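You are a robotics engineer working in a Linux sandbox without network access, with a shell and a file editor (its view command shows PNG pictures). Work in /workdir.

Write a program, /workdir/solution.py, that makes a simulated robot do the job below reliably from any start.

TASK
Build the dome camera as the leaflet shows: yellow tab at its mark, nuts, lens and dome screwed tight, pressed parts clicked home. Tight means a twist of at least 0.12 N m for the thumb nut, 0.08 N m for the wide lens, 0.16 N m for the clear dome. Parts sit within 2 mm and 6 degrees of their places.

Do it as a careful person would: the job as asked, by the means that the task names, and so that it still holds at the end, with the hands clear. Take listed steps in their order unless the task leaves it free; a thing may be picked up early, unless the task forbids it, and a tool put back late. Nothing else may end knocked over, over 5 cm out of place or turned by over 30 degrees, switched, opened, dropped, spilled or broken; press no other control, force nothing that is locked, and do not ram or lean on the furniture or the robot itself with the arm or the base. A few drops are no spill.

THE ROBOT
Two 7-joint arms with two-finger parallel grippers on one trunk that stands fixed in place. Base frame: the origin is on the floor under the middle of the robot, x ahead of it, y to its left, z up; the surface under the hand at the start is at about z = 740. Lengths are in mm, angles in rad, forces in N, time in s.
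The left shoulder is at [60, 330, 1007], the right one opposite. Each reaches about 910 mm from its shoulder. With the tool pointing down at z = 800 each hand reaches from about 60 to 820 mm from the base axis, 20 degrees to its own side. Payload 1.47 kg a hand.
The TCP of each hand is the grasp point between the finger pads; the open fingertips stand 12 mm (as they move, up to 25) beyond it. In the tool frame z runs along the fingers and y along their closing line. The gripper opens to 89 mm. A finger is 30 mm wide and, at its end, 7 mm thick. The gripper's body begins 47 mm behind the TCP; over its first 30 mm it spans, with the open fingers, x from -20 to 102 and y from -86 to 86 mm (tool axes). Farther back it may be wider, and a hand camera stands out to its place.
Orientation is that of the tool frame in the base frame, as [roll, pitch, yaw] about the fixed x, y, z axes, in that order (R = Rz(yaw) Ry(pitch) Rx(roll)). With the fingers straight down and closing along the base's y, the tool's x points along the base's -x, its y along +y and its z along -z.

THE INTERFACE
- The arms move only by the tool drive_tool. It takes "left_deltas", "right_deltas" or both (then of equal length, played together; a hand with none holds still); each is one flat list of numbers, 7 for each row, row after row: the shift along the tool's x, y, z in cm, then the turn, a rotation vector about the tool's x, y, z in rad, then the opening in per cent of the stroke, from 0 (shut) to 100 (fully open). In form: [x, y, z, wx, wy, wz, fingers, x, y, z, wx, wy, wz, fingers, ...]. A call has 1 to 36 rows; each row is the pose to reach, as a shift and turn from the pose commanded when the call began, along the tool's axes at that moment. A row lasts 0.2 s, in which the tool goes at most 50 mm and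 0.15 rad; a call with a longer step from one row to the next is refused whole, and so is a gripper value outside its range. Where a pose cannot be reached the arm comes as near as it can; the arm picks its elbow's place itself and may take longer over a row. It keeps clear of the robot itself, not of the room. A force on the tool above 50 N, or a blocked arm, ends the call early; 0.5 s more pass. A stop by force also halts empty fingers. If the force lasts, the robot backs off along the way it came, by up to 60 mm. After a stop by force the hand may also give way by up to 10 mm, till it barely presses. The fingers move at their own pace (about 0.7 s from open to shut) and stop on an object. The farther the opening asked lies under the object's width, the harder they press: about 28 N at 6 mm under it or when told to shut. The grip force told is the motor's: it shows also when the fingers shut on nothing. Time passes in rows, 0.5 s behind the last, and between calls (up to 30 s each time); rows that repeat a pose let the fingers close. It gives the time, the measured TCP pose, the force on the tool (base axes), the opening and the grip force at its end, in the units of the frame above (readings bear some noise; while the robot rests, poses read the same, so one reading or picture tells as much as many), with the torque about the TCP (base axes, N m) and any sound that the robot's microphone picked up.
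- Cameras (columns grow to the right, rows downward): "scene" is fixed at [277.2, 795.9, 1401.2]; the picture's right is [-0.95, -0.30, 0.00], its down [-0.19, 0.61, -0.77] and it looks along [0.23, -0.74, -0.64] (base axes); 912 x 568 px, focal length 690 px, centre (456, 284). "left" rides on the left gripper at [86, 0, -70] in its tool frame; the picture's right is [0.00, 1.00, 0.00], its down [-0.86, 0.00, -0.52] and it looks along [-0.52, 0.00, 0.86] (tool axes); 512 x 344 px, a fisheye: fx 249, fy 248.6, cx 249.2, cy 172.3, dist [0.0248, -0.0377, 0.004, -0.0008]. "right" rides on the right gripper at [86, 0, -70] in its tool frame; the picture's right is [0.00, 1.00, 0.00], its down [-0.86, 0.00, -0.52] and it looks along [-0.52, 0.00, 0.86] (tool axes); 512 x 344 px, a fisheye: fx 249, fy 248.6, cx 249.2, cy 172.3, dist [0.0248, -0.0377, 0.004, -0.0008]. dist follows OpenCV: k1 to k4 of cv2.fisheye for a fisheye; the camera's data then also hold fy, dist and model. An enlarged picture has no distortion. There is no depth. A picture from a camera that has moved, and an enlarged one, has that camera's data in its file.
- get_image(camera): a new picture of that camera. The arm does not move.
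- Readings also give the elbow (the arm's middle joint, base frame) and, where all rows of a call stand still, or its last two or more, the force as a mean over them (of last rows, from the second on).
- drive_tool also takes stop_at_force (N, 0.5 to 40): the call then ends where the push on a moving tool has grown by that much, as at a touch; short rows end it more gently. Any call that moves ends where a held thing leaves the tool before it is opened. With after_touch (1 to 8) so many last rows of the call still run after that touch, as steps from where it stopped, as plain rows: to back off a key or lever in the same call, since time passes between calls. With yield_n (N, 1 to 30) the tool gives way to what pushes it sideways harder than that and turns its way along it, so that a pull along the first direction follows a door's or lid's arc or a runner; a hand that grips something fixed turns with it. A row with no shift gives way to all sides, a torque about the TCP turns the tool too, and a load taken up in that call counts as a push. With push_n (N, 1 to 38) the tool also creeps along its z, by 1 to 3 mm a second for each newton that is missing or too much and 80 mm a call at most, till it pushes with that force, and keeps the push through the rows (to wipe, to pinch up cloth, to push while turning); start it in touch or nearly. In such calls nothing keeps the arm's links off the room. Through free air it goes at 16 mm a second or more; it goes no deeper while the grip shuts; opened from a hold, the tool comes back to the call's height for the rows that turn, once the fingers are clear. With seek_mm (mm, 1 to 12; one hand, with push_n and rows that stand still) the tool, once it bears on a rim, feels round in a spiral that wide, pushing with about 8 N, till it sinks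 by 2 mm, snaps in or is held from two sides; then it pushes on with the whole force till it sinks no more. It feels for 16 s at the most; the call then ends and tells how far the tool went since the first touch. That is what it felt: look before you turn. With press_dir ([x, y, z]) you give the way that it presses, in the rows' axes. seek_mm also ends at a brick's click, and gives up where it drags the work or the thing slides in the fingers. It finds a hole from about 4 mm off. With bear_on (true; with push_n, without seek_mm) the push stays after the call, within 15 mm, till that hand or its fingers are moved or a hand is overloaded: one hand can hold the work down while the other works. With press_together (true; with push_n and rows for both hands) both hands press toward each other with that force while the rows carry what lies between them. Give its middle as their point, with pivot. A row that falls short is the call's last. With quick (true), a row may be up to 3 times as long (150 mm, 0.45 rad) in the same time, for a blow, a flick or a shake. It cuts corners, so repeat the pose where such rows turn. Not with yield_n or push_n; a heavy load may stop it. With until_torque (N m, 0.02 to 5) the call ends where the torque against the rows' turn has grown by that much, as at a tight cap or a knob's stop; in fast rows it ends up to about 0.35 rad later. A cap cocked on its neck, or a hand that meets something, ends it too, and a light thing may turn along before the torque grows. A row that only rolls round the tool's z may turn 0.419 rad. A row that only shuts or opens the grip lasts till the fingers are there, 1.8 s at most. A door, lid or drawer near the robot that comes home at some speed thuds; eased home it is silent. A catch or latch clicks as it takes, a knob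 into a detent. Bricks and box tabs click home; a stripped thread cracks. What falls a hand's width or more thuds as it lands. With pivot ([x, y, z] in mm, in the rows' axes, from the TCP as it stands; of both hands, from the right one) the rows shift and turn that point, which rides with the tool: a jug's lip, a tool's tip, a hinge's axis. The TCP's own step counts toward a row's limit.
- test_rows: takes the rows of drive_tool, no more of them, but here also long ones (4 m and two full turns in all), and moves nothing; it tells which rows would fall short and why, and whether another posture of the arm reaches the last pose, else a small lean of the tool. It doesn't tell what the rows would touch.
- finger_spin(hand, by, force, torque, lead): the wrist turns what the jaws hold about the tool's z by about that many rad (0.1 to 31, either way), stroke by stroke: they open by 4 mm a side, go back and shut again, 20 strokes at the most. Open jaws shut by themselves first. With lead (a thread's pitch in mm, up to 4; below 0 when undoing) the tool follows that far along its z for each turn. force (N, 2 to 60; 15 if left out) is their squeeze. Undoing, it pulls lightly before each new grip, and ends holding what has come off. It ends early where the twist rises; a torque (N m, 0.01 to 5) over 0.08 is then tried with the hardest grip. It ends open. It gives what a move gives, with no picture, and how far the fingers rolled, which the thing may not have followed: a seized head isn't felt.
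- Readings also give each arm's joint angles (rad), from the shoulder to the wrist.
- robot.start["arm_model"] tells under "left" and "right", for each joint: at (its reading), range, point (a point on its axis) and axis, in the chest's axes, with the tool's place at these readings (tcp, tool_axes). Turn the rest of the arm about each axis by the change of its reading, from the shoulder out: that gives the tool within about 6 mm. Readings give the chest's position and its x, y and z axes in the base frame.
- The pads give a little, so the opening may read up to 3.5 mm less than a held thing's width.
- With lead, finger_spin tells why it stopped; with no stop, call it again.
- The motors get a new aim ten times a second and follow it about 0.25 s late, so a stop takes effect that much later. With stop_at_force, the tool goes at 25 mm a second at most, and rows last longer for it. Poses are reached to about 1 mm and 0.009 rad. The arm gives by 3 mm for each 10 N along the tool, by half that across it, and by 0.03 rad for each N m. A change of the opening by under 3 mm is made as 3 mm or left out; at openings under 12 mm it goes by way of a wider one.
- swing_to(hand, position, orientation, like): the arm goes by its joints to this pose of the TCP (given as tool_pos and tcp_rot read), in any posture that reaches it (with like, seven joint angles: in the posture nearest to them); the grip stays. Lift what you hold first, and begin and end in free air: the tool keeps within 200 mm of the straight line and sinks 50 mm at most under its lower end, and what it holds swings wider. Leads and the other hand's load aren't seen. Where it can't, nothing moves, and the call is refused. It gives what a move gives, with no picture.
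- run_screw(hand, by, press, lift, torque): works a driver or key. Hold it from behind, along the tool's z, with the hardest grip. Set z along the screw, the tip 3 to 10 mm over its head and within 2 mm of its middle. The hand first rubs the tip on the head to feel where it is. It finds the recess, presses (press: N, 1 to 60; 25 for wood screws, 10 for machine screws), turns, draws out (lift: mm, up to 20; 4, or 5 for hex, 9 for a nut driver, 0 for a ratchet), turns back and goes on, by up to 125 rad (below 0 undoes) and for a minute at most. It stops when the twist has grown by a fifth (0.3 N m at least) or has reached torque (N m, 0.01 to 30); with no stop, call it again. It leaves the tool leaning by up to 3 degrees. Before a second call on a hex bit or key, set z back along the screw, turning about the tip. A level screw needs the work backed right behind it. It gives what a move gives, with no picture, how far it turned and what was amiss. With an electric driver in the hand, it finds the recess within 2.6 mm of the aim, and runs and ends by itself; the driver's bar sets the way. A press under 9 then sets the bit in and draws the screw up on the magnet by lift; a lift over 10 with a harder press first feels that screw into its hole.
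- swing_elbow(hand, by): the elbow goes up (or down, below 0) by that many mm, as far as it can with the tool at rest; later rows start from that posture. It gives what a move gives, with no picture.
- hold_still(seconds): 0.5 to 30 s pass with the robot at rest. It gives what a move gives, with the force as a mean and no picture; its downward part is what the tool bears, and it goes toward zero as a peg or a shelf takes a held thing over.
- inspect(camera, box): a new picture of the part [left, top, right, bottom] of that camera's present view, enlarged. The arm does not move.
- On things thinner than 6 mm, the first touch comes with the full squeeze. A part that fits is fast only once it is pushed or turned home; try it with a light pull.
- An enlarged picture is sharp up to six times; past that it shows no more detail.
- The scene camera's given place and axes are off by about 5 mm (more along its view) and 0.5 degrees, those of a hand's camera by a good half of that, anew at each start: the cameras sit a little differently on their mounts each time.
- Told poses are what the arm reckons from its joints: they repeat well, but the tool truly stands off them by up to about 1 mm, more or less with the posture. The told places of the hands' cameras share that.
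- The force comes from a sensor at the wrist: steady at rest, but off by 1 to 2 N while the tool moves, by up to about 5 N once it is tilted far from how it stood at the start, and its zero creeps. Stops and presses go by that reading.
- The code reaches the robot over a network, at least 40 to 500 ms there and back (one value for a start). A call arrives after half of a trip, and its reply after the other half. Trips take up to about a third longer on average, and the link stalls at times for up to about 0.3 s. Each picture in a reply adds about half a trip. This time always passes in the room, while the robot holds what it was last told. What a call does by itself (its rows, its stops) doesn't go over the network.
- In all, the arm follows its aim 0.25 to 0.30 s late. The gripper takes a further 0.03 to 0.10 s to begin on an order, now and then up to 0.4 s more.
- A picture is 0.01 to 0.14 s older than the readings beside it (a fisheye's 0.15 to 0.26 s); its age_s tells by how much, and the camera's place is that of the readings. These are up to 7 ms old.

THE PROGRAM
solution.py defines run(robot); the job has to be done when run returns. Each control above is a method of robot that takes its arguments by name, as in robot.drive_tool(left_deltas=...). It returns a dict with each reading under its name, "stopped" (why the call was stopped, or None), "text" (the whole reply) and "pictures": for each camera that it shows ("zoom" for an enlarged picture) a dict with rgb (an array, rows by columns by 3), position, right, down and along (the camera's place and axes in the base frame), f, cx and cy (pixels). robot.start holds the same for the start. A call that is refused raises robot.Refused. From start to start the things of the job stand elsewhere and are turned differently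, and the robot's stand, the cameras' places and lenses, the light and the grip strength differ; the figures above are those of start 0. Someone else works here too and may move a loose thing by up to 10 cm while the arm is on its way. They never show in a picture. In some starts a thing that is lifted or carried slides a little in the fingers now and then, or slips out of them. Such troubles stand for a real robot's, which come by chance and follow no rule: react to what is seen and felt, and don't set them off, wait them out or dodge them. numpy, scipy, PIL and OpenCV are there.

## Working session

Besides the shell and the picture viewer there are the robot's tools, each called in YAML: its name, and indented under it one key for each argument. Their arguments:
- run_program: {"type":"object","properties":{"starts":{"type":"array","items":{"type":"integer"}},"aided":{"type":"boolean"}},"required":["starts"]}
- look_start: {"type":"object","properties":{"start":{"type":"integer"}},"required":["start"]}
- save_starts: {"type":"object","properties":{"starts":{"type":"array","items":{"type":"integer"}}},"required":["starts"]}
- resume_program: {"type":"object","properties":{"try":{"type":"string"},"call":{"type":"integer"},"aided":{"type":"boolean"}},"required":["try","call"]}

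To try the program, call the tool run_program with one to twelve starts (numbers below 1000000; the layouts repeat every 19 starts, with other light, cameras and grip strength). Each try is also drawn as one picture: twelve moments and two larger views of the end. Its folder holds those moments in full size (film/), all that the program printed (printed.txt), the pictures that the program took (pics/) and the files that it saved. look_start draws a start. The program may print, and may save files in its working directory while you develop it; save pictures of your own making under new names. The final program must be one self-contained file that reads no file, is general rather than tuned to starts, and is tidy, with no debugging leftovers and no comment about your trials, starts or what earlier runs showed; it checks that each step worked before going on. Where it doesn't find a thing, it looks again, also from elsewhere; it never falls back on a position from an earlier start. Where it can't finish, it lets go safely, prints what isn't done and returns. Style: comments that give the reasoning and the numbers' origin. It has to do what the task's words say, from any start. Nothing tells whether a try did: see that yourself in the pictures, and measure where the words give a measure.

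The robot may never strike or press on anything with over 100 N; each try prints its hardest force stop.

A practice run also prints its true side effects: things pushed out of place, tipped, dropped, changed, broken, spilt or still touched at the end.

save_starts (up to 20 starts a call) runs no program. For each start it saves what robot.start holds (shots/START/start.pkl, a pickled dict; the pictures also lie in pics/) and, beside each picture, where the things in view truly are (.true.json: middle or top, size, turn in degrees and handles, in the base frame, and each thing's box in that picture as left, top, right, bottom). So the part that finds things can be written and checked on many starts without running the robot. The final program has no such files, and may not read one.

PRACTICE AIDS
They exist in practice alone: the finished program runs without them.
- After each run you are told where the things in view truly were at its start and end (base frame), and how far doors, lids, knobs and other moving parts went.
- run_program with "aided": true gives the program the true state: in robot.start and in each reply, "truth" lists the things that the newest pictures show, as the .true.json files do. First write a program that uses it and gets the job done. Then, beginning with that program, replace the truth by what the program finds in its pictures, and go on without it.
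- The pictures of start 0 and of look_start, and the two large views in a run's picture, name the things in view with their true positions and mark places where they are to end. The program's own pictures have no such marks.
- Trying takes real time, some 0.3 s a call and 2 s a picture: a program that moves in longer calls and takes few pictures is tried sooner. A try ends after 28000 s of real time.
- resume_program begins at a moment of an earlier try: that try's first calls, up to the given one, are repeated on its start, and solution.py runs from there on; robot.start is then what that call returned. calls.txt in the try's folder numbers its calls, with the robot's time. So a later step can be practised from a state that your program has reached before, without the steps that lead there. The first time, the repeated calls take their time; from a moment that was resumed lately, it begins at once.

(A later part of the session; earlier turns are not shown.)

```bash
cd /workdir && cat src/e_find.py
```

```text
# ----------------------------------------------------------------------------------------------
# Finding the trays, the leaflet and the parts
# ----------------------------------------------------------------------------------------------
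TABLE, TRAY_FLOOR, TRAY_RIM, TRAY_WALL = 740.0, 748.0, 757.0, 10.0
BAY = 600  # farther to the side lie the kits of other workplaces
LEAFLET_LEAN = math.radians(27)
TURNS = np.arange(24) * math.tau / 24
Thing = namedtuple("Thing", "kind pose score")


def tints_of(rgb):
    """A picture's colours as paints. The table and the trays show the local light, which is taken out."""
    logs = np.log(cv2.GaussianBlur(rgb, (0, 0), 0.7).astype(np.float32) + 12)
    tints = np.stack([logs[..., 0] - logs[..., 1], logs[..., 2] - logs[..., 1], logs.mean(-1)], -1)
    small = tints[::4, ::4]
    red = (small[..., 0] > 0.35) & (abs(small[..., 1]) < 0.25)
    blue = (small[..., 0] < -0.12) & (small[..., 1] > 0.08)
    weight = (red | blue).astype(np.float32)[..., None]
    light = (small - np.where(red[..., None], RED.tint, BLUE.tint)).astype(np.float32) * weight
    light = cv2.GaussianBlur(light, (0, 0), 12) / (cv2.GaussianBlur(weight, (0, 0), 12)[..., None] + 1e-3)
    return tints - cv2.resize(light, tints.shape[1::-1])


def plane(x_range, y_range, z, pace=1.0):
    x, y = np.meshgrid(np.arange(*x_range, pace), np.arange(*y_range, pace), indexing="ij")
    return np.stack([x, y, np.full_like(x, z)], -1)


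def ring_kernel(inner, outer):
    half = math.ceil(outer)
    radius = np.hypot(*np.mgrid[-half:half + 1, -half:half + 1])
    kernel = np.clip(np.minimum(radius - inner if inner else 1, outer - radius) + 0.5, 0, 1)
    return (kernel / kernel.sum()).astype(np.float32)


class Palette:
    """Tells how much places in a picture look like given paints."""

    def __init__(self, view):
        self.view, self.tints, self.maps = view.behind([]), tints_of(view.rgb), {}

    def likeness(self, points, paints):
        for paint in paints:
            if paint not in self.maps:
                self.maps[paint] = paint.likeness(self.tints)
        pixels = np.atleast_2d(self.view.project(points))
        pixels = pixels.reshape(len(pixels), -1, 2).astype(np.float32)
        found = [cv2.remap(self.maps[paint], pixels, None, cv2.INTER_LINEAR) for paint in paints]
        return np.max(found, 0).reshape(np.shape(points)[:-1])

    def merits(self, kind, poses):
        """How well a part's marks show at each of some poses."""
        return np.mean([self.likeness(np.array([p.outer(points) for p in poses]), [paint]).mean(1)
                        for points, paint in kind.marks], 0)

    def turned(self, kind, pose):
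        """The part turned to where its marks show best."""
        poses = [Pose.upright(pose.at, yaw) for yaw in np.radians(np.arange(0, 360, 2))]
        merits = self.merits(kind, poses)
        return poses[np.argmax(np.roll(merits, 2) + merits + np.roll(merits, -2))]

    def clear_around(self, kind, pose):
        """The share of bare ground in a band just outside the part's outline."""
        span = kind.radius + kind.height + 5
        cells = plane((-span, span), (-span, span), 0, span / 30).reshape(-1, 3) + pose.at
        inner, outer = (np.any([d.hides(self.view.eye, cells) for d in kind.drums(pose, m)], 0) for m in (1.2, 3.5))
        band = cells[outer & ~inner & self.view.sees(cells)]
        return self.likeness(band, GROUND).mean() if len(band) else 0.0

    def spots(self, kinds):
        """Places, between the table's and a tray's height, where a kind's rings of colour show."""
        middle = self.view.on_level(np.array(self.view.rgb.shape[1::-1]) / 2, TABLE)
        cells = plane((-200, 200), (-200, 200), (TABLE + TRAY_FLOOR) / 2) + (*middle[:2], 0)
        seen = self.view.sees(cells).astype(np.float32)

        def share(inner, outer, z, paints):
            kernel = ring_kernel(inner, outer)
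            shown = seen * self.view.holds(self.view.project(cells + z * UP))
            found, whole = (cv2.filter2D(a, -1, kernel, borderType=cv2.BORDER_CONSTANT)
                            for a in (shown * self.likeness(cells + z * UP, paints), shown))
            return np.maximum(found, 0) / np.maximum(whole, 0.8)

        for kind in kinds:
            # Seen at a slant, the part's flank reaches out by up to a third of its height.
            edge = kind.radius + 0.3 * kind.height + 1
            colours = np.prod([share(*zone) for zone in kind.zones], 0) ** (1 / len(kind.zones))
            score = colours * share(edge, edge + 3, kind.height / 2, GROUND)
            for _ in range(kind.count + 2):
                row, column = np.unravel_index(score.argmax(), score.shape)
                if score[row, column] < 0.33:
                    break
                yield kind, cells[row, column], colours[row, column]
                cv2.circle(score, (int(column), int(row)), int(1.8 * kind.radius), 0, -1)

    def things(self, kinds, floor):
        """Candidates for these kinds, scored by their colours, their size and their outline."""
        view = self.view
        for kind, spot, score in self.spots(kinds):
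            top = kind.zones[0][2] * UP
            pose = Pose(view.on_level(view.project(spot + top), floor(spot) + top[2]) - top)
            for _ in range(2 if kind.marks else 1):
                pose = self.turned(kind, pose) if kind.marks else pose
                pose = slide_onto(view, kind.shape, pose, 1.5 + 0.15 * kind.radius)
            fit = settle([(view, kind.shape)], pose, (3, 3, 0.3, 1e-3, 1e-3, 0.1 if kind.marks else 1e-3), (1.5, 0.8))
            if kind.marks:
                score *= min(1.0, 0.6 + self.merits(kind, [fit.pose])[0])
            yield Thing(kind, fit.pose, score * self.clear_around(kind, fit.pose) * math.sqrt(fit.support))


def choose(candidates, counts):
    """The best candidates that do not overlap, up to so many of each part. True ones score 0.3 to 0.95."""
    def votes(thing):
        """A wrong kind has a wrong height, so pictures from different sides disagree on its place."""
        agreeing = sorted(t.score for t in candidates if t.kind is thing.kind and apart(t.pose.at, thing.pose.at) < 3)
        return thing.score + 0.5 * sum(agreeing[-3:-1])

    chosen = []
    for thing in sorted((t for t in candidates if t.score > 0.25), key=votes, reverse=True):
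        part = thing.kind.part
        if (sum(t.kind.part is part for t in chosen) < counts[part]
                and all(apart(t.pose.at, thing.pose.at) > t.kind.radius + thing.kind.radius - 6 for t in chosen)):
            chosen.append(thing)
    return chosen


def ways_to_lie(part):
    """(kind, shape, yaw, lean) of the ways in which a part may have come to rest."""
    if part is CARD:
        return [(kind, kind.shape, yaw, 0.0) for kind in (CARD, FLAT_CARD) for yaw in TURNS]
    leans = (0.35, 0.7, 1.05, math.pi / 2) if part.sides else (0.1, 0.2, 0.35, 0.52, 0.7, 0.87)
    ways = [(0.0, 0.0), *[(yaw, lean) for lean in leans for yaw in TURNS[::1 if lean > 1.5 else 2]]]
    return [(part, part.round_shape, yaw, lean) for yaw, lean in ways]


def shade(views, kind, pose, z):
    """The darkest tone on a part's face at its foot (z = 0) or top, in the picture that looks most squarely at it."""
    view = max(views, key=lambda view: unit(pose.inner(view.eye))[2] * (1 if z else -1))
    points = np.array([circle(0, 0, z, share * kind.radius, 24) for share in (0.2, 0.4, 0.5, 0.6, 0.7)])
    return np.percentile(view.colours(view.project(pose.outer(points))).mean(-1), 5)


def hunt(views, part, spots):
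    """Finds a part, however it lies, in pictures from several sides. `spots` holds a row of places for each level.

    The pictures agree to a millimetre only, which would blur a small part's outline; so each may shift by that much.
    """
    def scores(shape, pose, middle, shifts, blur):
        return np.array([edge_score(view, outline(view, shape, pose),
                                    view.project(middle + shifts) - view.project(middle),
                                    max(1, round(blur * view.px_per_mm(middle)))) for view in views])

    near, guesses = np.pad(disc(1.2, 0.4), ((0, 0), (0, 1))), []
    for row in spots:
        for kind, shape, yaw, lean in ways_to_lie(part):
            pose = kind.resting(row.mean(0), yaw, lean)
            shifts = row - row.mean(0)
            pose = pose.shifted(shifts[scores(shape, pose, kind.middle(pose), shifts, 0.9).sum(0).argmax()])
            fine = scores(shape, pose, kind.middle(pose), near, 0.3)
            guesses.append((fine.max(1).mean(), kind, shape, pose.shifted(near[fine.argmax(1)].mean(0)), row[0, 2]))
    found = []
    for _, kind, shape, pose, z in sorted(guesses, key=lambda guess: -guess[0])[:12]:
        pose = settle([(view, shape) for view in views], pose, (3, 3, 3, 0.2, 0.2, 0.2), (1.4, 1, 0.8)).pose
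        support = np.mean([settle([(view, shape)], pose, (1, 1, 1, 1e-3, 1e-3, 1e-3)).support for view in views])
        found.append((support, kind, pose, z))
    support, kind, pose, z = max(found, key=lambda fit: fit[0])
    # A plain cylinder fits either way round, but the top is the darker end.
    if len(kind.sides) == 1 and pose.lean > 1.2 and shade(views, kind, pose, kind.height) > shade(views, kind, pose, 0):
        pose = pose * Pose(kind.sides[0][2] * UP, DOWN)
    point = np.array([*kind.middle(pose)[:2], z])
    if pose.lean < 2 / kind.radius or part is CARD:
        return Thing(kind, Pose.upright((*pose.at[:2], z), pose.yaw), support)
    return Thing(kind, kind.resting(point, heading(pose.axes[:, 2]), pose.lean), support)


class Ground:
    """Where a set of pictures shows the bare trays and the bare table."""

    def __init__(self, views):
        self.views, self.masks = views, []
        for view in views:
            tints = tints_of(view.rgb)
            self.masks.append({paint: (paint.likeness(tints) > 0.5).astype(np.uint8) for paint in GROUND})

    def shows(self, cells, paint):
        found = np.zeros(cells.shape[:2], bool)
        for view, masks in zip(self.views, self.masks):
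            found |= cv2.remap(masks[paint], view.project(cells).astype(np.float32), None, cv2.INTER_NEAREST) > 0
        return found

    @staticmethod
    def patches(mask, cells, least_area, width):
        """The points of each large patch in a mask, less its holes and all that is narrower than `width`."""
        pace = np.linalg.norm(cells[1, 0] - cells[0, 0])
        mask = mask.astype(np.uint8)
        cv2.drawContours(mask, cv2.findContours(mask, cv2.RETR_EXTERNAL, cv2.CHAIN_APPROX_SIMPLE)[0], -1, 1, -1)
        mask = cv2.morphologyEx(mask, cv2.MORPH_OPEN, np.ones((int(width / pace) | 1,) * 2, np.uint8))
        count, labels = cv2.connectedComponents(mask)
        return [cells[labels == i] for i in range(1, count) if (labels == i).sum() * pace ** 2 > least_area]

    def trays(self):
        """A tray is red in some picture, and none shows the table through its rim or its foot."""
        cells = plane((200, 900), (-700, 700), TRAY_RIM, 2.0)
        mask = self.shows(cells, RED) & ~self.shows(cells, BLUE) & ~self.shows(cells - (TRAY_RIM - TABLE) * UP, BLUE)
        trays = []
        for points in self.patches(mask, cells, 150 ** 2, 60):
            middle, size, angle = cv2.minAreaRect(points[:, :2].astype(np.float32))
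            half = np.array(size) / 2
            trays.append(Box(Pose.upright((*middle, 0), math.radians(angle)), (*-half, TABLE), (*half, TRAY_RIM)))
        return trays

    def leaflet(self):
        """The leaflet, as a slab that leans back from the straight front edge of a wide patch of paper."""
        cells = plane((550, 950), (-600, 600), TABLE, 2.0)
        seen = np.any([view.sees(cells) for view in self.views], 0)
        for points in self.patches(seen & ~self.shows(cells, RED) & ~self.shows(cells, BLUE), cells, 250 * 20, 16):
            ys = np.unique(points[:, 1])
            xs = np.array([points[points[:, 1] == y, 0].min() for y in ys])
            lines = [np.polyfit(ys[[i, i + 60]], xs[[i, i + 60]], 1) for i in range(0, len(ys) - 60, 5)]
            edge = max((np.flatnonzero(np.abs(np.polyval(line, ys) - xs) < 4) for line in lines), key=len, default=[])
            if len(edge) > 100:
                slope, x = np.polyfit(ys[edge], xs[edge], 1)
                foot = Pose.upright((x, 0, TABLE), -math.atan(slope)) * Pose((0, 0, 0), turn((0, LEAFLET_LEAN, 0)))
                return [Box(foot, (0, ys[edge[0]] - 15, 0), (150, ys[edge[-1]] + 15, 320))]
        return []

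    def strays(self, table, solids):
        """The middles of the patches on the table that are neither bare ground nor a known solid."""
        cells = plane((200, 900), (-BAY, BAY), TRAY_FLOOR + 2, 2.0)
        mask = np.any([view.sees(cells) for view in self.views], 0) & ~self.shows(cells, RED) & ~self.shows(cells, BLUE)
        points = cells[mask]
        mask[mask] = ((np.min([solid.distance(points) for solid in solids], 0) > 7)
                      & [cv2.pointPolygonTest(table, (x, y), True) > 5 for x, y, _ in points])
        return [points.mean(0) for points in self.patches(mask, cells, 50, 4)]

    def table(self):
        """The outline of the table, as far as it is in the pictures."""
        cells = plane((150, 950), (-750, 750), TABLE, 5.0)
        patches = self.patches(self.shows(cells, RED) | self.shows(cells, BLUE), cells, 150 ** 2, 25)
        if not patches:
            raise Trouble("the table is not to be seen")
        return cv2.convexHull(np.concatenate(patches)[:, :2].astype(np.float32))


def tray_walls(tray):
    for axis in (0, 1):
        for end in (tray.low[axis], tray.high[axis] - TRAY_WALL):
            low, high = list(tray.low), list(tray.high)
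            low[axis], high[axis] = end, end + TRAY_WALL
            yield Box(tray.pose, low, high)
```

```bash
cd /workdir && cat src/f_bench.py
```

```text
# ----------------------------------------------------------------------------------------------
# How each part is held, where it goes and how it is fastened
# ----------------------------------------------------------------------------------------------
SPARE = 8.0  # the jaws open this much wider than a part
Grip = namedtuple("Grip", "width held toll")  # held: the part's pose in the tool frame


def grip_at(width, point, yaw=0.0, tilt=0.0, offset=0.0):
    """The grip that puts a point of the part between the fingertips, `offset` mm from their middle."""
    axes = tool_axes(yaw, tilt)
    held = Pose(point - axes @ (offset, 0, tip_depth(width)), axes).inverse()
    return Grip(width, held, (offset / 8) ** 2 + 10 * abs(tilt))


def grips_of(width, tips, yaws=(0.0,)):
    """Grips with the fingertips so high over a part's foot: off their middle near a wall, leaning to reach far."""
    ways = [(0, 0), *[(way * tilt, way * offset) for way in (1, -1)
                      for tilt, offset in ((0, 8), (0, 12), (0.2, 8), (0.35, 8))]]
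    return [grip_at(width, max(tips, 1.5 + 7.5 * abs(tilt)) * UP, yaw, tilt, offset)
            for yaw in yaws for tilt, offset in ways]


def grips_of_fallen(kind, lean):
    """Grips with upright fingers on a small part that leans or lies. From the first, its foot juts out behind."""
    radius, low, high = kind.sides[0]
    part, grips = Pose(axes=turn((0, lean, 0))), []
    dip = min(5.0, radius * math.sin(lean) + (low + high) / 2 * math.cos(lean) - 1.5)
    for offset in (-11, 0, 11):
        # Beside a wall the jaws may have to take a lying part by its ends or by two corners.
        for yaw in TURNS[::2 if lean > 1.4 else 12] + math.pi:
            across, along = abs(math.cos(yaw)), abs(math.sin(yaw))
            point = part.outer(((low + high) * across ** 2 + kind.height * along ** 2) / 2 * UP) - dip * UP
            width, held, toll = grip_at(2 * radius * across + kind.height * along, point, yaw, 0, offset)
            grips.append(Grip(width, held * part, toll + 20 * across * along))
    return grips


ENDS = (-math.pi / 2, math.pi / 2)
GRIPS = {
    SLEEVE: grips_of(13, 4.5), BOARD: grips_of(32, 14, TURNS), NUT: grips_of(15, 2.5),
    FLAT_CARD: grips_of(21.7, 1.5, ENDS) + grips_of(13.9, 1.5, (0, math.pi)), CARD: grips_of(21.7, 7.5, ENDS),
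    CAPSULE: grips_of(14, 7), MICROPHONE: grips_of(11.8, 7), MODULE: grips_of(14, 11, ENDS),
    IR_RING: grips_of(25.6, 9.5), LENS: grips_of(30, 4.5), HOUSING: grips_of(54.3, 34.5), LINER: grips_of(53, 5),
    DOME: grips_of(59, 2),
    # The seal squashes, so one corner of the fingers takes it by the upper half of its wall.
    SEAL: [grip_at(2.4, np.array([0, y, 5.3]), 0, -math.pi / 4, -15.5) for y in (-17, 17)],
    # The base is wider than the jaws open: they take two of its studs, or later the board's column.
    BASE: [grip_at(apart(a, b) + 4.8, np.array([*np.add(a, b) / 2, 16.5]), heading(np.subtract(a, b)) + math.pi / 2)
           for a in STUDS for b in STUDS if a != b],
    DECK: [grip_at(32, 36 * UP, yaw) for yaw in TURNS],
}
# Taken at a slant of 55 degrees, the flat card can be tipped by 78 degrees, from where it falls on its edge.
TIPPING_GRIP = grip_at(21.7, np.array([0, -2.55, 1.3]), -math.pi / 2, math.radians(-55), -15.5)
TIPPED = Pose((0, 6.95, 0), turn((math.radians(-78), 0, 0))) * Pose((0, -6.95, 0))
STOOD = Pose.upright((0, 10.2, 0), math.pi)

# A push fit: the fingertips, so far apart, press on the part so high over its foot. A silent one has no catch.
Push = namedtuple("Push", "gap z silent", defaults=(False,))
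# How the other hand keeps the work from turning: its shut fingertips come from above, or else from the side, to a
# radius and a height, and bear on it with a lean and a force.
Hold = namedtuple("Hold", "radius z lean force sideways", defaults=(False,))
# A thread. The fingers turn it with their tips at height z and `offset` mm off its axis, by about `length` rad,
# till the twist reaches `snug`. They then tighten it to `tight`, a third or more over the task's figure, in steps
# of up to `pace` rad.
Thread = namedtuple("Thread", "width z offset length snug tight pace hold")
NUT_THREAD = Thread(15, 23.6, 9, 35, 0.06, 0.16, 0.35, Hold(29.5, 24.5, 0.52, 12))
# The lens would turn the infrared ring along, so that one is held, by the edge of its flange.
LENS_THREAD = Thread(30, 59, 0, 15, 0.05, 0.125, 0.3, Hold(22.4, 46.9, 0.79, 16, True))
DOME_THREAD = Thread(59, 44, 0, 16, 0.075, 0.23, 0.1, Hold(41, 39.5, 0.79, 18))
# Heights are those of the part's foot over the base's: it ends at `seat`, stands at `entry` if it misses its
# way in, and sinks to `rest` under a light push.
Step = namedtuple("Step", "kind seat entry rest fastening", defaults=(None,))
STEPS = [
    *[Step(SLEEVE, (*stud, 4.6), STUD_TOP, 7) for stud in STUDS],
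    Step(BOARD, (0, 0, 15), STUD_TOP, 15),
    *[Step(NUT, (*stud, 16.7), STUD_TOP, 22, NUT_THREAD) for stud in STUDS],
    Step(CARD, (0, -35.8, 16.7), 22, 17.3, Push(0, 14)),
    Step(CAPSULE, (*ORANGE_SOCKET, 17), 22, 17.5, Push(0, 12.8, True)),
    Step(MICROPHONE, (*WHITE_SOCKET, 17), 22, 17.5, Push(0, 13.5)),
    Step(MODULE, (0, 0, 41), 44.6, 41.7, Push(0, 20.2)),
    Step(IR_RING, (0, 0, 45), 62, 46, Push(28, 8)),
    Step(LENS, (0, 0, 53.5), 61, 56, LENS_THREAD),
    Step(SEAL, (0, 0, 53), 66, 60.5, Push(33, 9.5, True)),
    Step(HOUSING, (0, 0, 4), 10, 5, Push(58, 32)),
    Step(LINER, (0, 0, 41), 45, 42, Push(36, 23, True)),
    Step(DOME, (0, 0, 37), 46, 43, DOME_THREAD),
]


# ----------------------------------------------------------------------------------------------
# What stands where, and which grip has room
# ----------------------------------------------------------------------------------------------
Plan = namedtuple("Plan", "cost hand grip thing start goal")


class Bench:
    def __init__(self):
        self.ground, self.trays, self.leaflet, self.table = None, [], [], None
        self.loose, self.work = [], None
        self.fitted, self.finished = [], []  # the steps whose parts are on the work, and are also fastened
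        self.failures, self.drops = [], []  # where a hand has failed to grip, and has lost the part that is due

    @property
    def stage(self):
        kinds = [step.kind for step in self.fitted]
        return SHELL if HOUSING in kinds else DECK if BOARD in kinds else BASE

    def floor(self, point):
        in_tray = any(tray.distance(np.array([*point[:2], TRAY_FLOOR])) < -5 for tray in self.trays)
        return TRAY_FLOOR if in_tray else TABLE

    def wanted(self, kind):
        return kind.count - sum(step.kind is kind for step in self.fitted)

    def spare(self, kind):
        return [thing for thing in self.loose if thing.kind.part is kind]

    def learn(self, views, due):
        """Takes all places from a set of pictures; gives the kinds that are wanted but not found."""
        self.ground = ground = Ground(views)
        self.trays, self.leaflet, self.table = ground.trays(), ground.leaflet(), ground.table()
        counts = {kind: self.wanted(kind) for kind in [*PARTS, self.stage]}
        # The card lies flat until it is due.
        kinds = [kind for kind in [*PARTS, FLAT_CARD, self.stage] if kind is not CARD or due is CARD]
        kinds = [kind for kind in kinds if counts[kind.part]]
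        things = [thing for view in views for thing in Palette(view).things(kinds, self.floor)]
        things = choose([thing for thing in things if abs(thing.pose.at[1]) < BAY], counts)
        self.loose = [thing for thing in things if thing.kind is not self.stage]
        self.work = next((thing.pose for thing in things if thing.kind is self.stage), None)
        return [kind for kind in counts if sum(thing.kind.part is kind for thing in things) < counts[kind]]

    def strays(self):
        """Where something lies that the survey has not told for sure."""
        sure = [drum for thing in self.loose if thing.score > 0.5 for drum in thing.kind.drums(thing.pose)]
        slabs = [slab._replace(low=(-10, -1000, -1000), high=(1000,) * 3) for slab in self.leaflet]
        return self.ground.strays(self.table, [*sure, *slabs, Drum(self.work, self.stage.radius + 5, 0, 50)])

    def resting_places(self, place, reach):
        """The places near a given one on which a part may have come to rest: a row for each level that is there."""
        spots = np.pad(disc(reach, 1.5) + place[:2], ((0, 0), (0, 1)))
        others = [thing.pose.at for thing in self.loose if thing.score > 0.5]
        others += [self.work.outer(step.seat) for step in self.fitted if any(step.seat[:2])]
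        spots = [spot for spot in spots if all(apart(spot, other) > 8 for other in others)]
        beside = np.array([spot for spot in spots if apart(spot, self.work.at) > self.stage.radius - 5])
        upon = np.array([spot for spot in spots if apart(spot, self.work.at) < self.stage.radius])
        rows = [beside + z * UP for z in {self.floor(spot) for spot in beside[::7]}]
        return rows + [upon + (self.work.at[2] + self.stage.zones[0][2]) * UP] if len(upon) else rows

    def forget(self, thing):
        self.loose = [other for other in self.loose if other is not thing]

    @contextlib.contextmanager
    def leaving_out(self, thing):
        loose = self.loose
        self.forget(thing)
        yield
        self.loose = loose

    def work_shape(self):
        """The work's outline, with the small parts on it as things that hide some of it."""
        bulk = [(x + step.seat[0], y + step.seat[1], radius - 0.1, step.seat[2], step.seat[2] + top)
                for step in self.fitted if step.kind not in (BOARD, HOUSING) for radius, top, x, y in step.kind.body]
        # Once the nuts are down, they show best how the board is turned.
        nuts = [rim._replace(z=rim.z + step.seat[2], at=step.seat[:2]) for rim in NUT.shape.edges[:2]
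                for step in self.finished if step.kind is NUT and self.stage is DECK]
        return Shape([*self.stage.shape.edges, *nuts], [*self.stage.shape.bulk, *bulk])

    def solids(self, without=None):
        """All that stands on the table, but for the leaflet and one thing."""
        solids = [wall for tray in self.trays for wall in tray_walls(tray)]
        solids += [drum for thing in self.loose if thing is not without for drum in thing.kind.drums(thing.pose)]
        if self.work and not (without and without.kind is self.stage):
            solids += BASE.drums(self.work)
            solids += [drum for step in self.fitted for drum in step.kind.drums(self.work * Pose(step.seat))]
        return solids

    def top_along(self, start, end, radius):
        """The height of the tallest thing within a radius of a straight way."""
        way = np.linspace(start, end, 40)
        tops = [max(map(self.floor, way))]
        for solid in self.solids():
            way[:, 2] = top = solid.pose.at[2] + np.ravel(solid.high)[-1]
            if solid.distance(way).min() < radius:
                tops.append(top)
        return max(tops)

    def off_leaflet(self, tool):
        """The pose, drawn back from the leaflet as far as the hand needs to turn round (its body is 135 mm long)."""
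        for slab in self.leaflet:
            lack = 145 - slab.distance(tool.at + 47 * UP)
            if lack > 0:
                tool = tool.shifted(-lack / math.cos(LEAFLET_LEAN) * level(slab.pose.yaw))
        return tool

    def crowding(self, tools, gap, solids):
        """For each pose, how much the fingers lack of 6 mm of room, and the hand's body of 16 mm."""
        fingers, body = hand_points(gap)
        points = np.array([tool.outer(np.r_[fingers, body]) for tool in tools])
        wanted = np.r_[np.full(len(fingers), 6.0), np.full(len(body), 16.0)]
        near = [solid for solid in solids if solid.distance(tools[0].at) < 220]
        return sum((np.maximum(wanted - solid.distance(points), 0).max(1) ** 2 for solid in [*near, *self.leaflet]),
                   np.zeros(len(tools)))

    def costs(self, hand, grip, poses, solids):
        """What speaks against holding a part at each of some poses, those that have failed before included."""
        tools = [pose * grip.held.inverse() for pose in poses]
        failed = [sum(side == hand.side and apart(tool.at, old.at) < 20 and abs(wrap(yaw_of(tool) - yaw_of(old))) < 0.5
                      for side, old in self.failures) for tool in tools]
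        efforts = [hand.effort(tool) for tool in tools]
        return self.crowding(tools, grip.width + SPARE, solids) + efforts + 25 * np.array(failed)

    def plan(self, thing, goals, hands, grips):
        """The best hand and grip to take a thing to one of some poses."""
        # A round thing counts as turned any way, as long as the jaws close about level.
        lean = thing.pose.lean
        turns = [0] if thing.kind.marks or (thing.kind.sides and lean > 0.01) else TURNS
        turns = [yaw for yaw in turns if abs(math.sin(lean) * math.sin(yaw)) < 0.2]
        starts = [thing.pose * Pose.upright((0, 0, 0), yaw) for yaw in turns]
        solids, plans = self.solids(thing), []
        for hand in hands:
            for grip in grips:
                first, second = (self.costs(hand, grip, poses, solids) for poses in (starts, goals))
                wrists = [[hand.wrist_at(pose * grip.held.inverse()) for pose in poses] for poses in (starts, goals)]
                # Of ways that are equally good, that with the least turning is the quickest.
                cost = first[:, None] + second + 0.3 * np.abs(np.subtract.outer(*wrists)) + grip.toll
                i, j = np.unravel_index(cost.argmin(), cost.shape)
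                plans.append(Plan(cost[i, j], hand, grip, thing, starts[i], goals[j]))
        return min(plans, key=lambda plan: plan.cost)

    def unease(self, spots, thing, hands):
        """What speaks against places for a thing: too little room, the leaflet, or a bad reach for either hand."""
        points = spots * (1, 1, 0) + (TRAY_FLOOR + 1) * UP
        room = np.min([solid.distance(points) for solid in self.solids(thing)]
                      + [[cv2.pointPolygonTest(self.table, (x, y), True) for x, y, _ in spots]], 0) - thing.kind.radius
        reaches = np.array([np.linalg.norm((spots - hand.shoulder)[:, :2], axis=1) for hand in hands])
        # A hand that leans in to hold the work cannot fold its arm any closer than 500 mm.
        nearest = 500 if thing.kind is self.stage else 0
        lacks = [(30 - room) / 3, 4 * (4 - room), *(reaches - 630) / 5, *(nearest - reaches) / 5,
                 *[(120 - slab.distance(points)) / 5 for slab in self.leaflet]]
        return (np.maximum(lacks, 0) ** 2).sum(0)

    def free_spots(self, thing, hands, within=math.inf):
        """Places for a thing that both hands reach, the best and then the nearest first."""
        spots = plane((350, 640), (-400, 401), TABLE, 10.0).reshape(-1, 3)
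        ways = np.linalg.norm(spots - thing.pose.at, axis=1)
        order = np.argsort(self.unease(spots, thing, hands) + 0.01 * ways)
        return [np.array([*spot[:2], self.floor(spot)]) for spot in spots[order[ways[order] < within][:300]]]
```

```bash
cd /workdir && sed -n 1,345p src/g_job.py
```

```text
# ----------------------------------------------------------------------------------------------
# Looking, taking and putting down
# ----------------------------------------------------------------------------------------------
Load = namedtuple("Load", "kind width held origin")
# From 960 mm a picture covers 300 mm ahead by 320 mm across. The second round looks between the first one's places.
SURVEY_ROUNDS = ([(336, 120), (486, 120), (650, 120), (650, 420), (486, 420), (336, 420)],
                 [(400, 20), (570, 20), (570, 270), (570, 520), (400, 520), (400, 270)])


class Worker:
    def __init__(self, robot):
        self.link = Link(robot)
        self.hands = [Hand(self.link, side) for side in ("left", "right")]
        self.bench = Bench()

    def other(self, hand):
        return self.hands[hand is self.hands[0]]

    def safe_height(self, hand, start, end):
        """The TCP's height at which a hand and its load pass 12 mm over what stands between two poses."""
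        def over(points, radius):
            lowest = min((points @ pose.axes[2]).min() for pose in (start, end))
            return self.bench.top_along(start.at, end.at, radius) + 12 - lowest

        fingers, body = hand_points(min(hand.gap, hand.opening))
        if hand.load:
            # A load is carried low, so that it does not fall far if it slips.
            front = np.r_[fingers, hand.load.held.outer(circle(0, 0, 0, hand.load.kind.radius))]
            return max(over(front, np.linalg.norm(front[:, :2], axis=1).max() + 20), over(body, 200))
        # An empty hand also clears the tallest loose part, wherever someone may have put it.
        return max(over(fingers, 80), over(body, 200), TRAY_FLOOR + DOME.height + 33)

    def move_over(self, hand, tool):
        """Takes a hand over all things and round the leaflet, till it hangs over a pose."""
        alone = self.other(hand).pose.at[2] > 900
        hand.straighten(alone)
        for _ in range(2):
            start, stops = hand.pose, [tool]
            if abs(hand.wrist_at(tool) - hand.wrist_at(start)) > 0.3:
                stops[:0] = [self.bench.off_leaflet(p) for p in (start, tool) if self.bench.off_leaflet(p) is not p]
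            for stop in stops:
                stop = stop.at_height(max(stop.at[2], self.safe_height(hand, stop, stop)))
                arrived = hand.travel(stop, self.safe_height(hand, hand.pose, stop), 24 if hand.load else 45)
            hand.straighten(alone)
            if arrived:
                return
        self.bench.failures.append((hand.side, tool))
        raise Trouble(f"the {hand.side} hand does not reach its place")

    def park(self, hand):
        spot = np.array([380.0, 380.0 * hand.outward, 980.0])
        if np.linalg.norm(hand.pose.at - spot) > 30:
            yaw = yaw_of(hand.pose) + hand.azimuth(spot) - hand.azimuth(hand.pose.at)
            self.move_over(hand, Pose(spot, tool_axes(yaw - hand.outward * 0.4 * hand.wrist)))

    def approach(self, hand, tool):
        self.park(self.other(hand))
        self.move_over(hand, tool)

    def survey(self, due):
        """Looks over the whole table; a second time, from other places, if something is missing."""
        bench, views = self.bench, []
        for places in SURVEY_ROUNDS:
            for hand in self.hands:
                self.park(self.other(hand))
                for x, y in places:
                    hand.opening = STROKE
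                    hand.straighten()
                    hand.travel(hand.hanging(x, hand.outward * y, 960), 960)
                    views.append(hand.view((121, 0, 377, 220)))
                    if hand.mount is MOUNT:
                        hand.calibrate()
                        views[-1].camera = views[-1].tool * hand.mount
            if not bench.learn(views, due):
                break
        if not bench.work:
            raise Trouble(f"the {bench.stage.name} is not to be seen")
        if bench.stage.marks:
            bench.work = self.find_part(self.visit_work(), Thing(bench.stage, bench.work, 1), bench.work)

    def visit_work(self):
        """Brings the nearer hand over the work."""
        hand = min(self.hands, key=lambda h: apart(h.shoulder, self.bench.work.at))
        hand.opening = STROKE
        self.approach(hand, hand.hanging(*self.bench.work.at[:2], 0))
        return hand

    def find_work(self, hand, stud=(0, 0, 0)):
        """Measures where the work stands now. It is light, so each step shifts it or swings it round a stud."""
        bench, shape = self.bench, self.bench.work_shape()
        pose = bench.work.at_height(bench.floor(bench.work.at))
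        view = hand.look(pose.at + 15 * UP, 68)
        if hand.load:
            view = view.behind(hand.load.kind.drums(view.tool * hand.load.held, 1.0))
        if bench.stage.marks:
            guesses = [pose.swung(pose.outer(stud), angle) for angle in np.linspace(-0.4, 0.4, 11)]
        else:
            # The housing stands up to 3 mm high till it has clicked.
            guesses = [pose.shifted(z * UP) for z in range(4)]
        pose = best_of(view, shape, [slide_onto(view, shape, guess, 3.5 if any(stud) else 10) for guess in guesses])
        if bench.stage.marks and not any(stud):
            pose = turn_onto(view, shape, pose, 0.06)
        fit = settle([(view, shape)], pose, (5, 5, 0.3, 1e-3, 1e-3, 0.05 if bench.stage.marks else 1e-3))
        if fit.support < 0.4:
            raise Trouble(f"the {bench.stage.name} is not where it was")
        bench.work = Pose.upright(fit.pose.at, fit.pose.yaw)
        return bench.work

    def find_part(self, hand, thing, pose):
        """Measures a part from close by. From afar glare may have belied its turn, so it is tried all ways round."""
        bench, kind = self.bench, thing.kind
        shape = bench.work_shape() if kind is bench.stage else kind.shape
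        near = [solid for solid in bench.solids(thing) if solid.distance(pose.at) < kind.radius + 40]
        view = hand.look(pose.at + kind.height / 2 * UP, kind.radius + 14).behind(near)

        def fit_from(guess):
            guess = slide_onto(view, shape, guess, 7)
            guess = turn_onto(view, shape, guess, 0.3) if kind.marks else guess
            return settle([(view, shape)], guess, (5, 5, 0.4, 1e-3, 1e-3, 0.1 if kind.marks else 1e-3))

        pose = pose.at_height(bench.floor(pose.at))
        fit = fit_from(pose)
        # The card on its edge is alike from both sides.
        if kind.marks and kind is not CARD:
            palette = Palette(view)
            guesses = [palette.turned(kind, fit.pose), *(pose.swung(pose.at, angle) for angle in TURNS[2::2])]
            fits = [fit, *map(fit_from, guesses)]
            # Two of the three studs fit at a wrong turn too, so the colours count as well as the outline.
            merits = 0.5 * palette.merits(kind, [f.pose for f in fits]) + [f.support + 0.05 * (f is fit) for f in fits]
            fit = fits[merits.argmax()]
        if fit.support < 0.4:
            raise Trouble(f"the {kind.name} is not where it was")
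        return Pose.upright(fit.pose.at, fit.pose.yaw)

    def find_load(self, hand):
        """Measures how the held part sits between the fingers."""
        load, kind = hand.load, hand.load.kind
        if not hand.holds(load.width):
            raise Trouble(f"the {kind.name} is no longer in the hand")
        view = hand.look((hand.pose * load.held).at + kind.height / 2 * UP, kind.radius + 10)
        prior = view.tool * load.held
        slack = (1, 1, 0.4, 0.02, 0.02, 0.04 if kind is BOARD else 1e-3)
        fit = settle([(view, kind.shape)], slide_onto(view, kind.shape, prior, 2.5), slack, prior=prior)
        if fit.support < 0.35 or apart(fit.pose.at, prior.at) > 2:
            raise Trouble(f"the {kind.name} has slid in the fingers")
        held = Pose(view.tool.inner(fit.pose.at), load.held.axes @ turn(wrap(fit.pose.yaw - prior.yaw) * UP))
        hand.load = load._replace(held=held)

    def close_on(self, hand, tool, width):
        """Goes down round a part of this width and shuts the jaws on it."""
        hand.go(tool.at_height(hand.pose.at[2]))
        if hand.lower(tool, 5) < 1.5:
            hand.settle_at(tool, 0.7)
            hand.set_gap(0)
            if hand.holds(width):
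                return
        self.bench.failures.append((hand.side, tool))
        raise Trouble("the fingers do not get round the part")

    def grasp(self, plan, pose):
        hand, grip = plan.hand, plan.grip
        self.close_on(hand, pose * grip.held.inverse(), grip.width)
        # The jaws centre the part between them; along their pads it stays where it was seen.
        seen = hand.pose.inner(pose.at)
        hand.load = Load(plan.thing.kind, grip.width, Pose((seen[0], grip.held.at[1], seen[2]), grip.held.axes), pose)
        self.bench.forget(plan.thing)

    def pick(self, plan):
        hand, grip, thing = plan.hand, plan.grip, plan.thing
        tool, hand.opening = plan.start * grip.held.inverse(), grip.width + SPARE
        # The leaning fingers would hide half of the seal, so the hand looks at it before it leans.
        self.approach(hand, Pose(plan.start.at, tool_axes(yaw_of(tool))) if thing.kind is SEAL else tool)
        pose = self.find_work(hand) if thing.kind is self.bench.stage else self.find_part(hand, thing, plan.start)
        if abs(wrap(pose.yaw - plan.start.yaw)) > 0.45 and thing.kind is not self.bench.stage:
            self.bench.forget(thing)
            self.bench.loose.append(thing._replace(pose=pose))
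            raise ChangeOfPlan(f"the {thing.kind.name} is turned another way than it seemed")
        if thing.kind is SEAL:
            self.move_over(hand, pose * grip.held.inverse())
        self.grasp(plan, pose)

    def let_go(self, hand, width):
        hand.set_gap(width + SPARE)
        hand.load = None
        hand.go(hand.pose.at_height(max(hand.pose.at[2], self.safe_height(hand, hand.pose, hand.pose))), 12)

    def put_down(self, hand, pose):
        tool = pose * hand.load.held.inverse()
        self.move_over(hand, tool)
        hand.lower(tool.shifted(4 * UP), 4)
        hand.lower(tool.shifted(-3 * UP), 1.2, 5)
        self.let_go(hand, hand.load.width)

    def relay(self, plan):
        """Moves a loose part to another place on the table."""
        self.pick(plan)
        self.put_down(plan.hand, plan.goal)
        self.bench.loose.append(plan.thing._replace(pose=plan.goal))
        return self.bench.loose[-1]

    def withdraw(self):
        """Puts back what a hand carries, lets go of all else, and parks both hands: a leaning one first."""
        hands = sorted(self.hands, key=lambda hand: -hand.pose.lean)
        for hand in hands:
            if hand.load and hand.holds(hand.load.width):
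                with contextlib.suppress(Trouble):
                    self.put_down(hand, hand.load.origin)
            if hand.load:
                # The hand goes on for about 20 mm after a part has left it.
                place, origin = (hand.pose * hand.load.held).at, hand.load.origin.at
                self.bench.drops.append(place - min(20.0, apart(place, origin)) * level(heading(place - origin)))
            hand.load = None
            if hand.pose.at[2] < 900:
                hand.set_gap(hand.gap + SPARE if hand.gap > 1.2 else 0)
                hand.go(hand.pose * Pose((0, 0, -80 if hand.pose.lean > 0.3 else -45)), 12)
        for hand in hands:
            with contextlib.suppress(Trouble):
                self.park(hand)

    def examine(self, part, place, reach):
        """Looks at a place from four sides; gives the part if it is within `reach` of there, however it lies."""
        bench, hand = self.bench, min(self.hands, key=lambda h: apart(h.shoulder, place))
        place, out, spots = np.array([*place[:2], TRAY_FLOOR]), hand.azimuth(place), bench.resting_places(place, reach)
        over = place - max(0.0, apart(hand.shoulder, place) - 680) * level(out) + 80 * UP
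        hand.opening, views = STROKE, []
        for wrist in (-2.3, -0.8, 0.8, 2.3) if spots else ():
            with contextlib.suppress(Trouble):
                self.approach(hand, bench.off_leaflet(Pose(over, tool_axes(out + math.pi + wrist))))
                views.append(hand.look(place + part.height / 2 * UP, part.radius + reach + 10))
        thing = hunt(views, part, spots) if len(views) > 1 else None
        # An upright part is measured once more before it is taken, so it needs less proof.
        return thing if thing and thing.score > (0.5 if thing.pose.lean > 0.01 else 0.42) else None

    def stand_up(self, thing):
        """Takes a part that lies, leans or stands on the work to a free spot; gives that spot."""
        bench, kind, lean = self.bench, thing.kind, thing.pose.lean
        spots = bench.free_spots(thing, self.hands)
        if kind.sides:
            # The hand tips it by up to 60 degrees, from where it falls on its foot. A hemmed-in part is only moved.
            grips, solids = grips_of_fallen(kind, lean), bench.solids()
            costs = [bench.costs(hand, grips[0], [thing.pose], solids)[0] for hand in self.hands]
            hand = self.hands[np.argmin(costs)]
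            if min(costs) < 25:
                goals = [kind.resting(spot, hand.azimuth(spot), max(0.0, lean - 1.05)) for spot in spots[::10]]
                plan = bench.plan(thing, goals, [hand], grips[:1])
            else:
                plan = bench.plan(thing, [kind.resting(spots[0], yaw, lean) for yaw in TURNS], self.hands, grips)
        else:
            # A large part is held as ever, with the hand leaning as it does.
            plan = bench.plan(thing, [Pose.upright(spots[0], yaw) for yaw in TURNS], self.hands, GRIPS[kind])
        plan.hand.opening = plan.grip.width + SPARE
        self.approach(plan.hand, plan.start * plan.grip.held.inverse())
        self.grasp(plan, plan.start)
        self.put_down(plan.hand, plan.goal)
        bench.drops.append(kind.middle(plan.goal))
        return bench.drops[-1]

    def make_ready(self, step, place, reach):
        """Sees to it that a step's part, if there is one near a place, stands on the table or in a tray."""
        bench = self.bench
        for _ in range(3):
            thing = self.examine(step.kind, place, reach)
            # One that has fallen into its place is left there.
            if not thing or (thing.pose.lean < 0.2 and apart(thing.pose.at, bench.work.outer(step.seat)) < 3):
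                return
            if thing.pose.lean < 0.01 and thing.pose.at[2] == bench.floor(thing.pose.at):
                bench.loose.append(thing)
                return
            place, reach = self.stand_up(thing), 15

    def recover(self, step):
        """Makes sure of a step's loose parts after a mishap: from afar, a fallen one is mistaken or missed."""
        bench, part = self.bench, step.kind
        seen = sorted(bench.spare(part), key=lambda thing: -thing.score)
        strays = sorted(bench.strays(), key=lambda place: apart(place, [bench.work.at, *bench.drops][-1]))
        places = [*[(thing.pose.at, 12) for thing in seen], *[(place, 32) for place in bench.drops[::-1][:2]],
                  *[(place, 12 + 0.5 * part.radius) for place in strays[:4]]]
        for index, (place, reach) in enumerate(places):
            if index < len(seen):
                bench.forget(seen[index])
            elif len(bench.spare(part)) == bench.wanted(part):
                break
            try:
                self.make_ready(step, place, reach)
            except Trouble as trouble:
                print(f"{part.name}: {trouble}")
                self.withdraw()


# ----------------------------------------------------------------------------------------------
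# The steps of the leaflet
# ----------------------------------------------------------------------------------------------
PECKS = [np.zeros(3), *circle(0, 0, 0, 0.7, 6), *circle(0, 0, 0, 1.4, 8)]
SWING = 1.1  # rad to either side: any farther, and a finger that turns a nut meets the board's column
# From which side of the work a hand screws, in rad outward from straight ahead; the other hand holds from opposite.
# Where that one leans far, it has to lean across its own arm, or its wrist would lock.
SIDE, FAR_SIDE = 1.35, 2.1


def wrench(thread, axis, offset):
    """The pose in which a hand turns a part: its camera outward, its fingers `offset` mm out from the axis."""
    return axis * grip_at(thread.width, thread.z * UP, math.pi, 0, -offset).held.inverse()


class Builder(Worker):
    def best_plan(self, things, goals, hands):
        """A part is built in with the fingers upright, if it has such a grip."""
        kind = things[0].kind
        grips = [grip for grip in GRIPS[kind] if grip.held.lean < 0.1] or GRIPS[kind]
        return min((self.bench.plan(thing, goals, hands, grips) for thing in things), key=lambda plan: plan.cost)

    def bring_near(self, kind, goals):
        """Plans a part's way to the work. One that is far off or hemmed in is first moved to a free spot."""
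        things = [self.stand_card(thing) if thing.kind is FLAT_CARD else thing for thing in self.bench.spare(kind)]
        if not things:
            raise Trouble(f"no {kind.name} is to be seen")
        direct = self.best_plan(things, goals, self.hands)
        spot = self.bench.free_spots(direct.thing, self.hands)[0]
        with self.bench.leaving_out(direct.thing):
            moved = [Thing(kind, Pose.upright(spot, yaw), 1) for yaw in (TURNS[::4] if kind.marks else [0])]
            onward = self.best_plan(moved, goals, self.hands)
        ends = [onward.thing.pose] if kind.marks else [Pose.upright(spot, yaw) for yaw in TURNS]
        relay = min((self.bench.plan(thing, ends, self.hands, GRIPS[kind]) for thing in things), key=lambda p: p.cost)
        if relay.cost + onward.cost > direct.cost - 15:
            return direct
        return self.best_plan([self.relay(relay)], goals, self.hands)

    def stand_card(self, thing):
        """Lays the card with its lower edge away from a shoulder, where there is room, and tips it onto that edge."""
        bench, solids = self.bench, self.bench.solids(thing)
        options = [(hand, Pose.upright(spot, hand.azimuth(spot) - math.pi / 2))
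                   for spot in bench.free_spots(thing, self.hands)[::10] for hand in self.hands]
        hand, pose = min(options, key=lambda o: bench.costs(o[0], TIPPING_GRIP, [o[1], o[1] * TIPPED], solids).sum())
        thing = self.relay(bench.plan(thing, [pose], self.hands, GRIPS[FLAT_CARD]))
        self.pick(Plan(0, hand, TIPPING_GRIP, thing, thing.pose, None))
        flat = hand.load.origin
        self.put_down(hand, flat * TIPPED)
        bench.loose.append(Thing(CARD, flat * STOOD, 1))
        return bench.loose[-1]

    def work_spot(self, within):
        """The best place on the bare table for the work, and how much better it is than the present one."""
        bench = self.bench
        thing = Thing(bench.stage, bench.work, 1)
        spots = [spot for spot in bench.free_spots(thing, self.hands, within) if spot[2] == TABLE]
```

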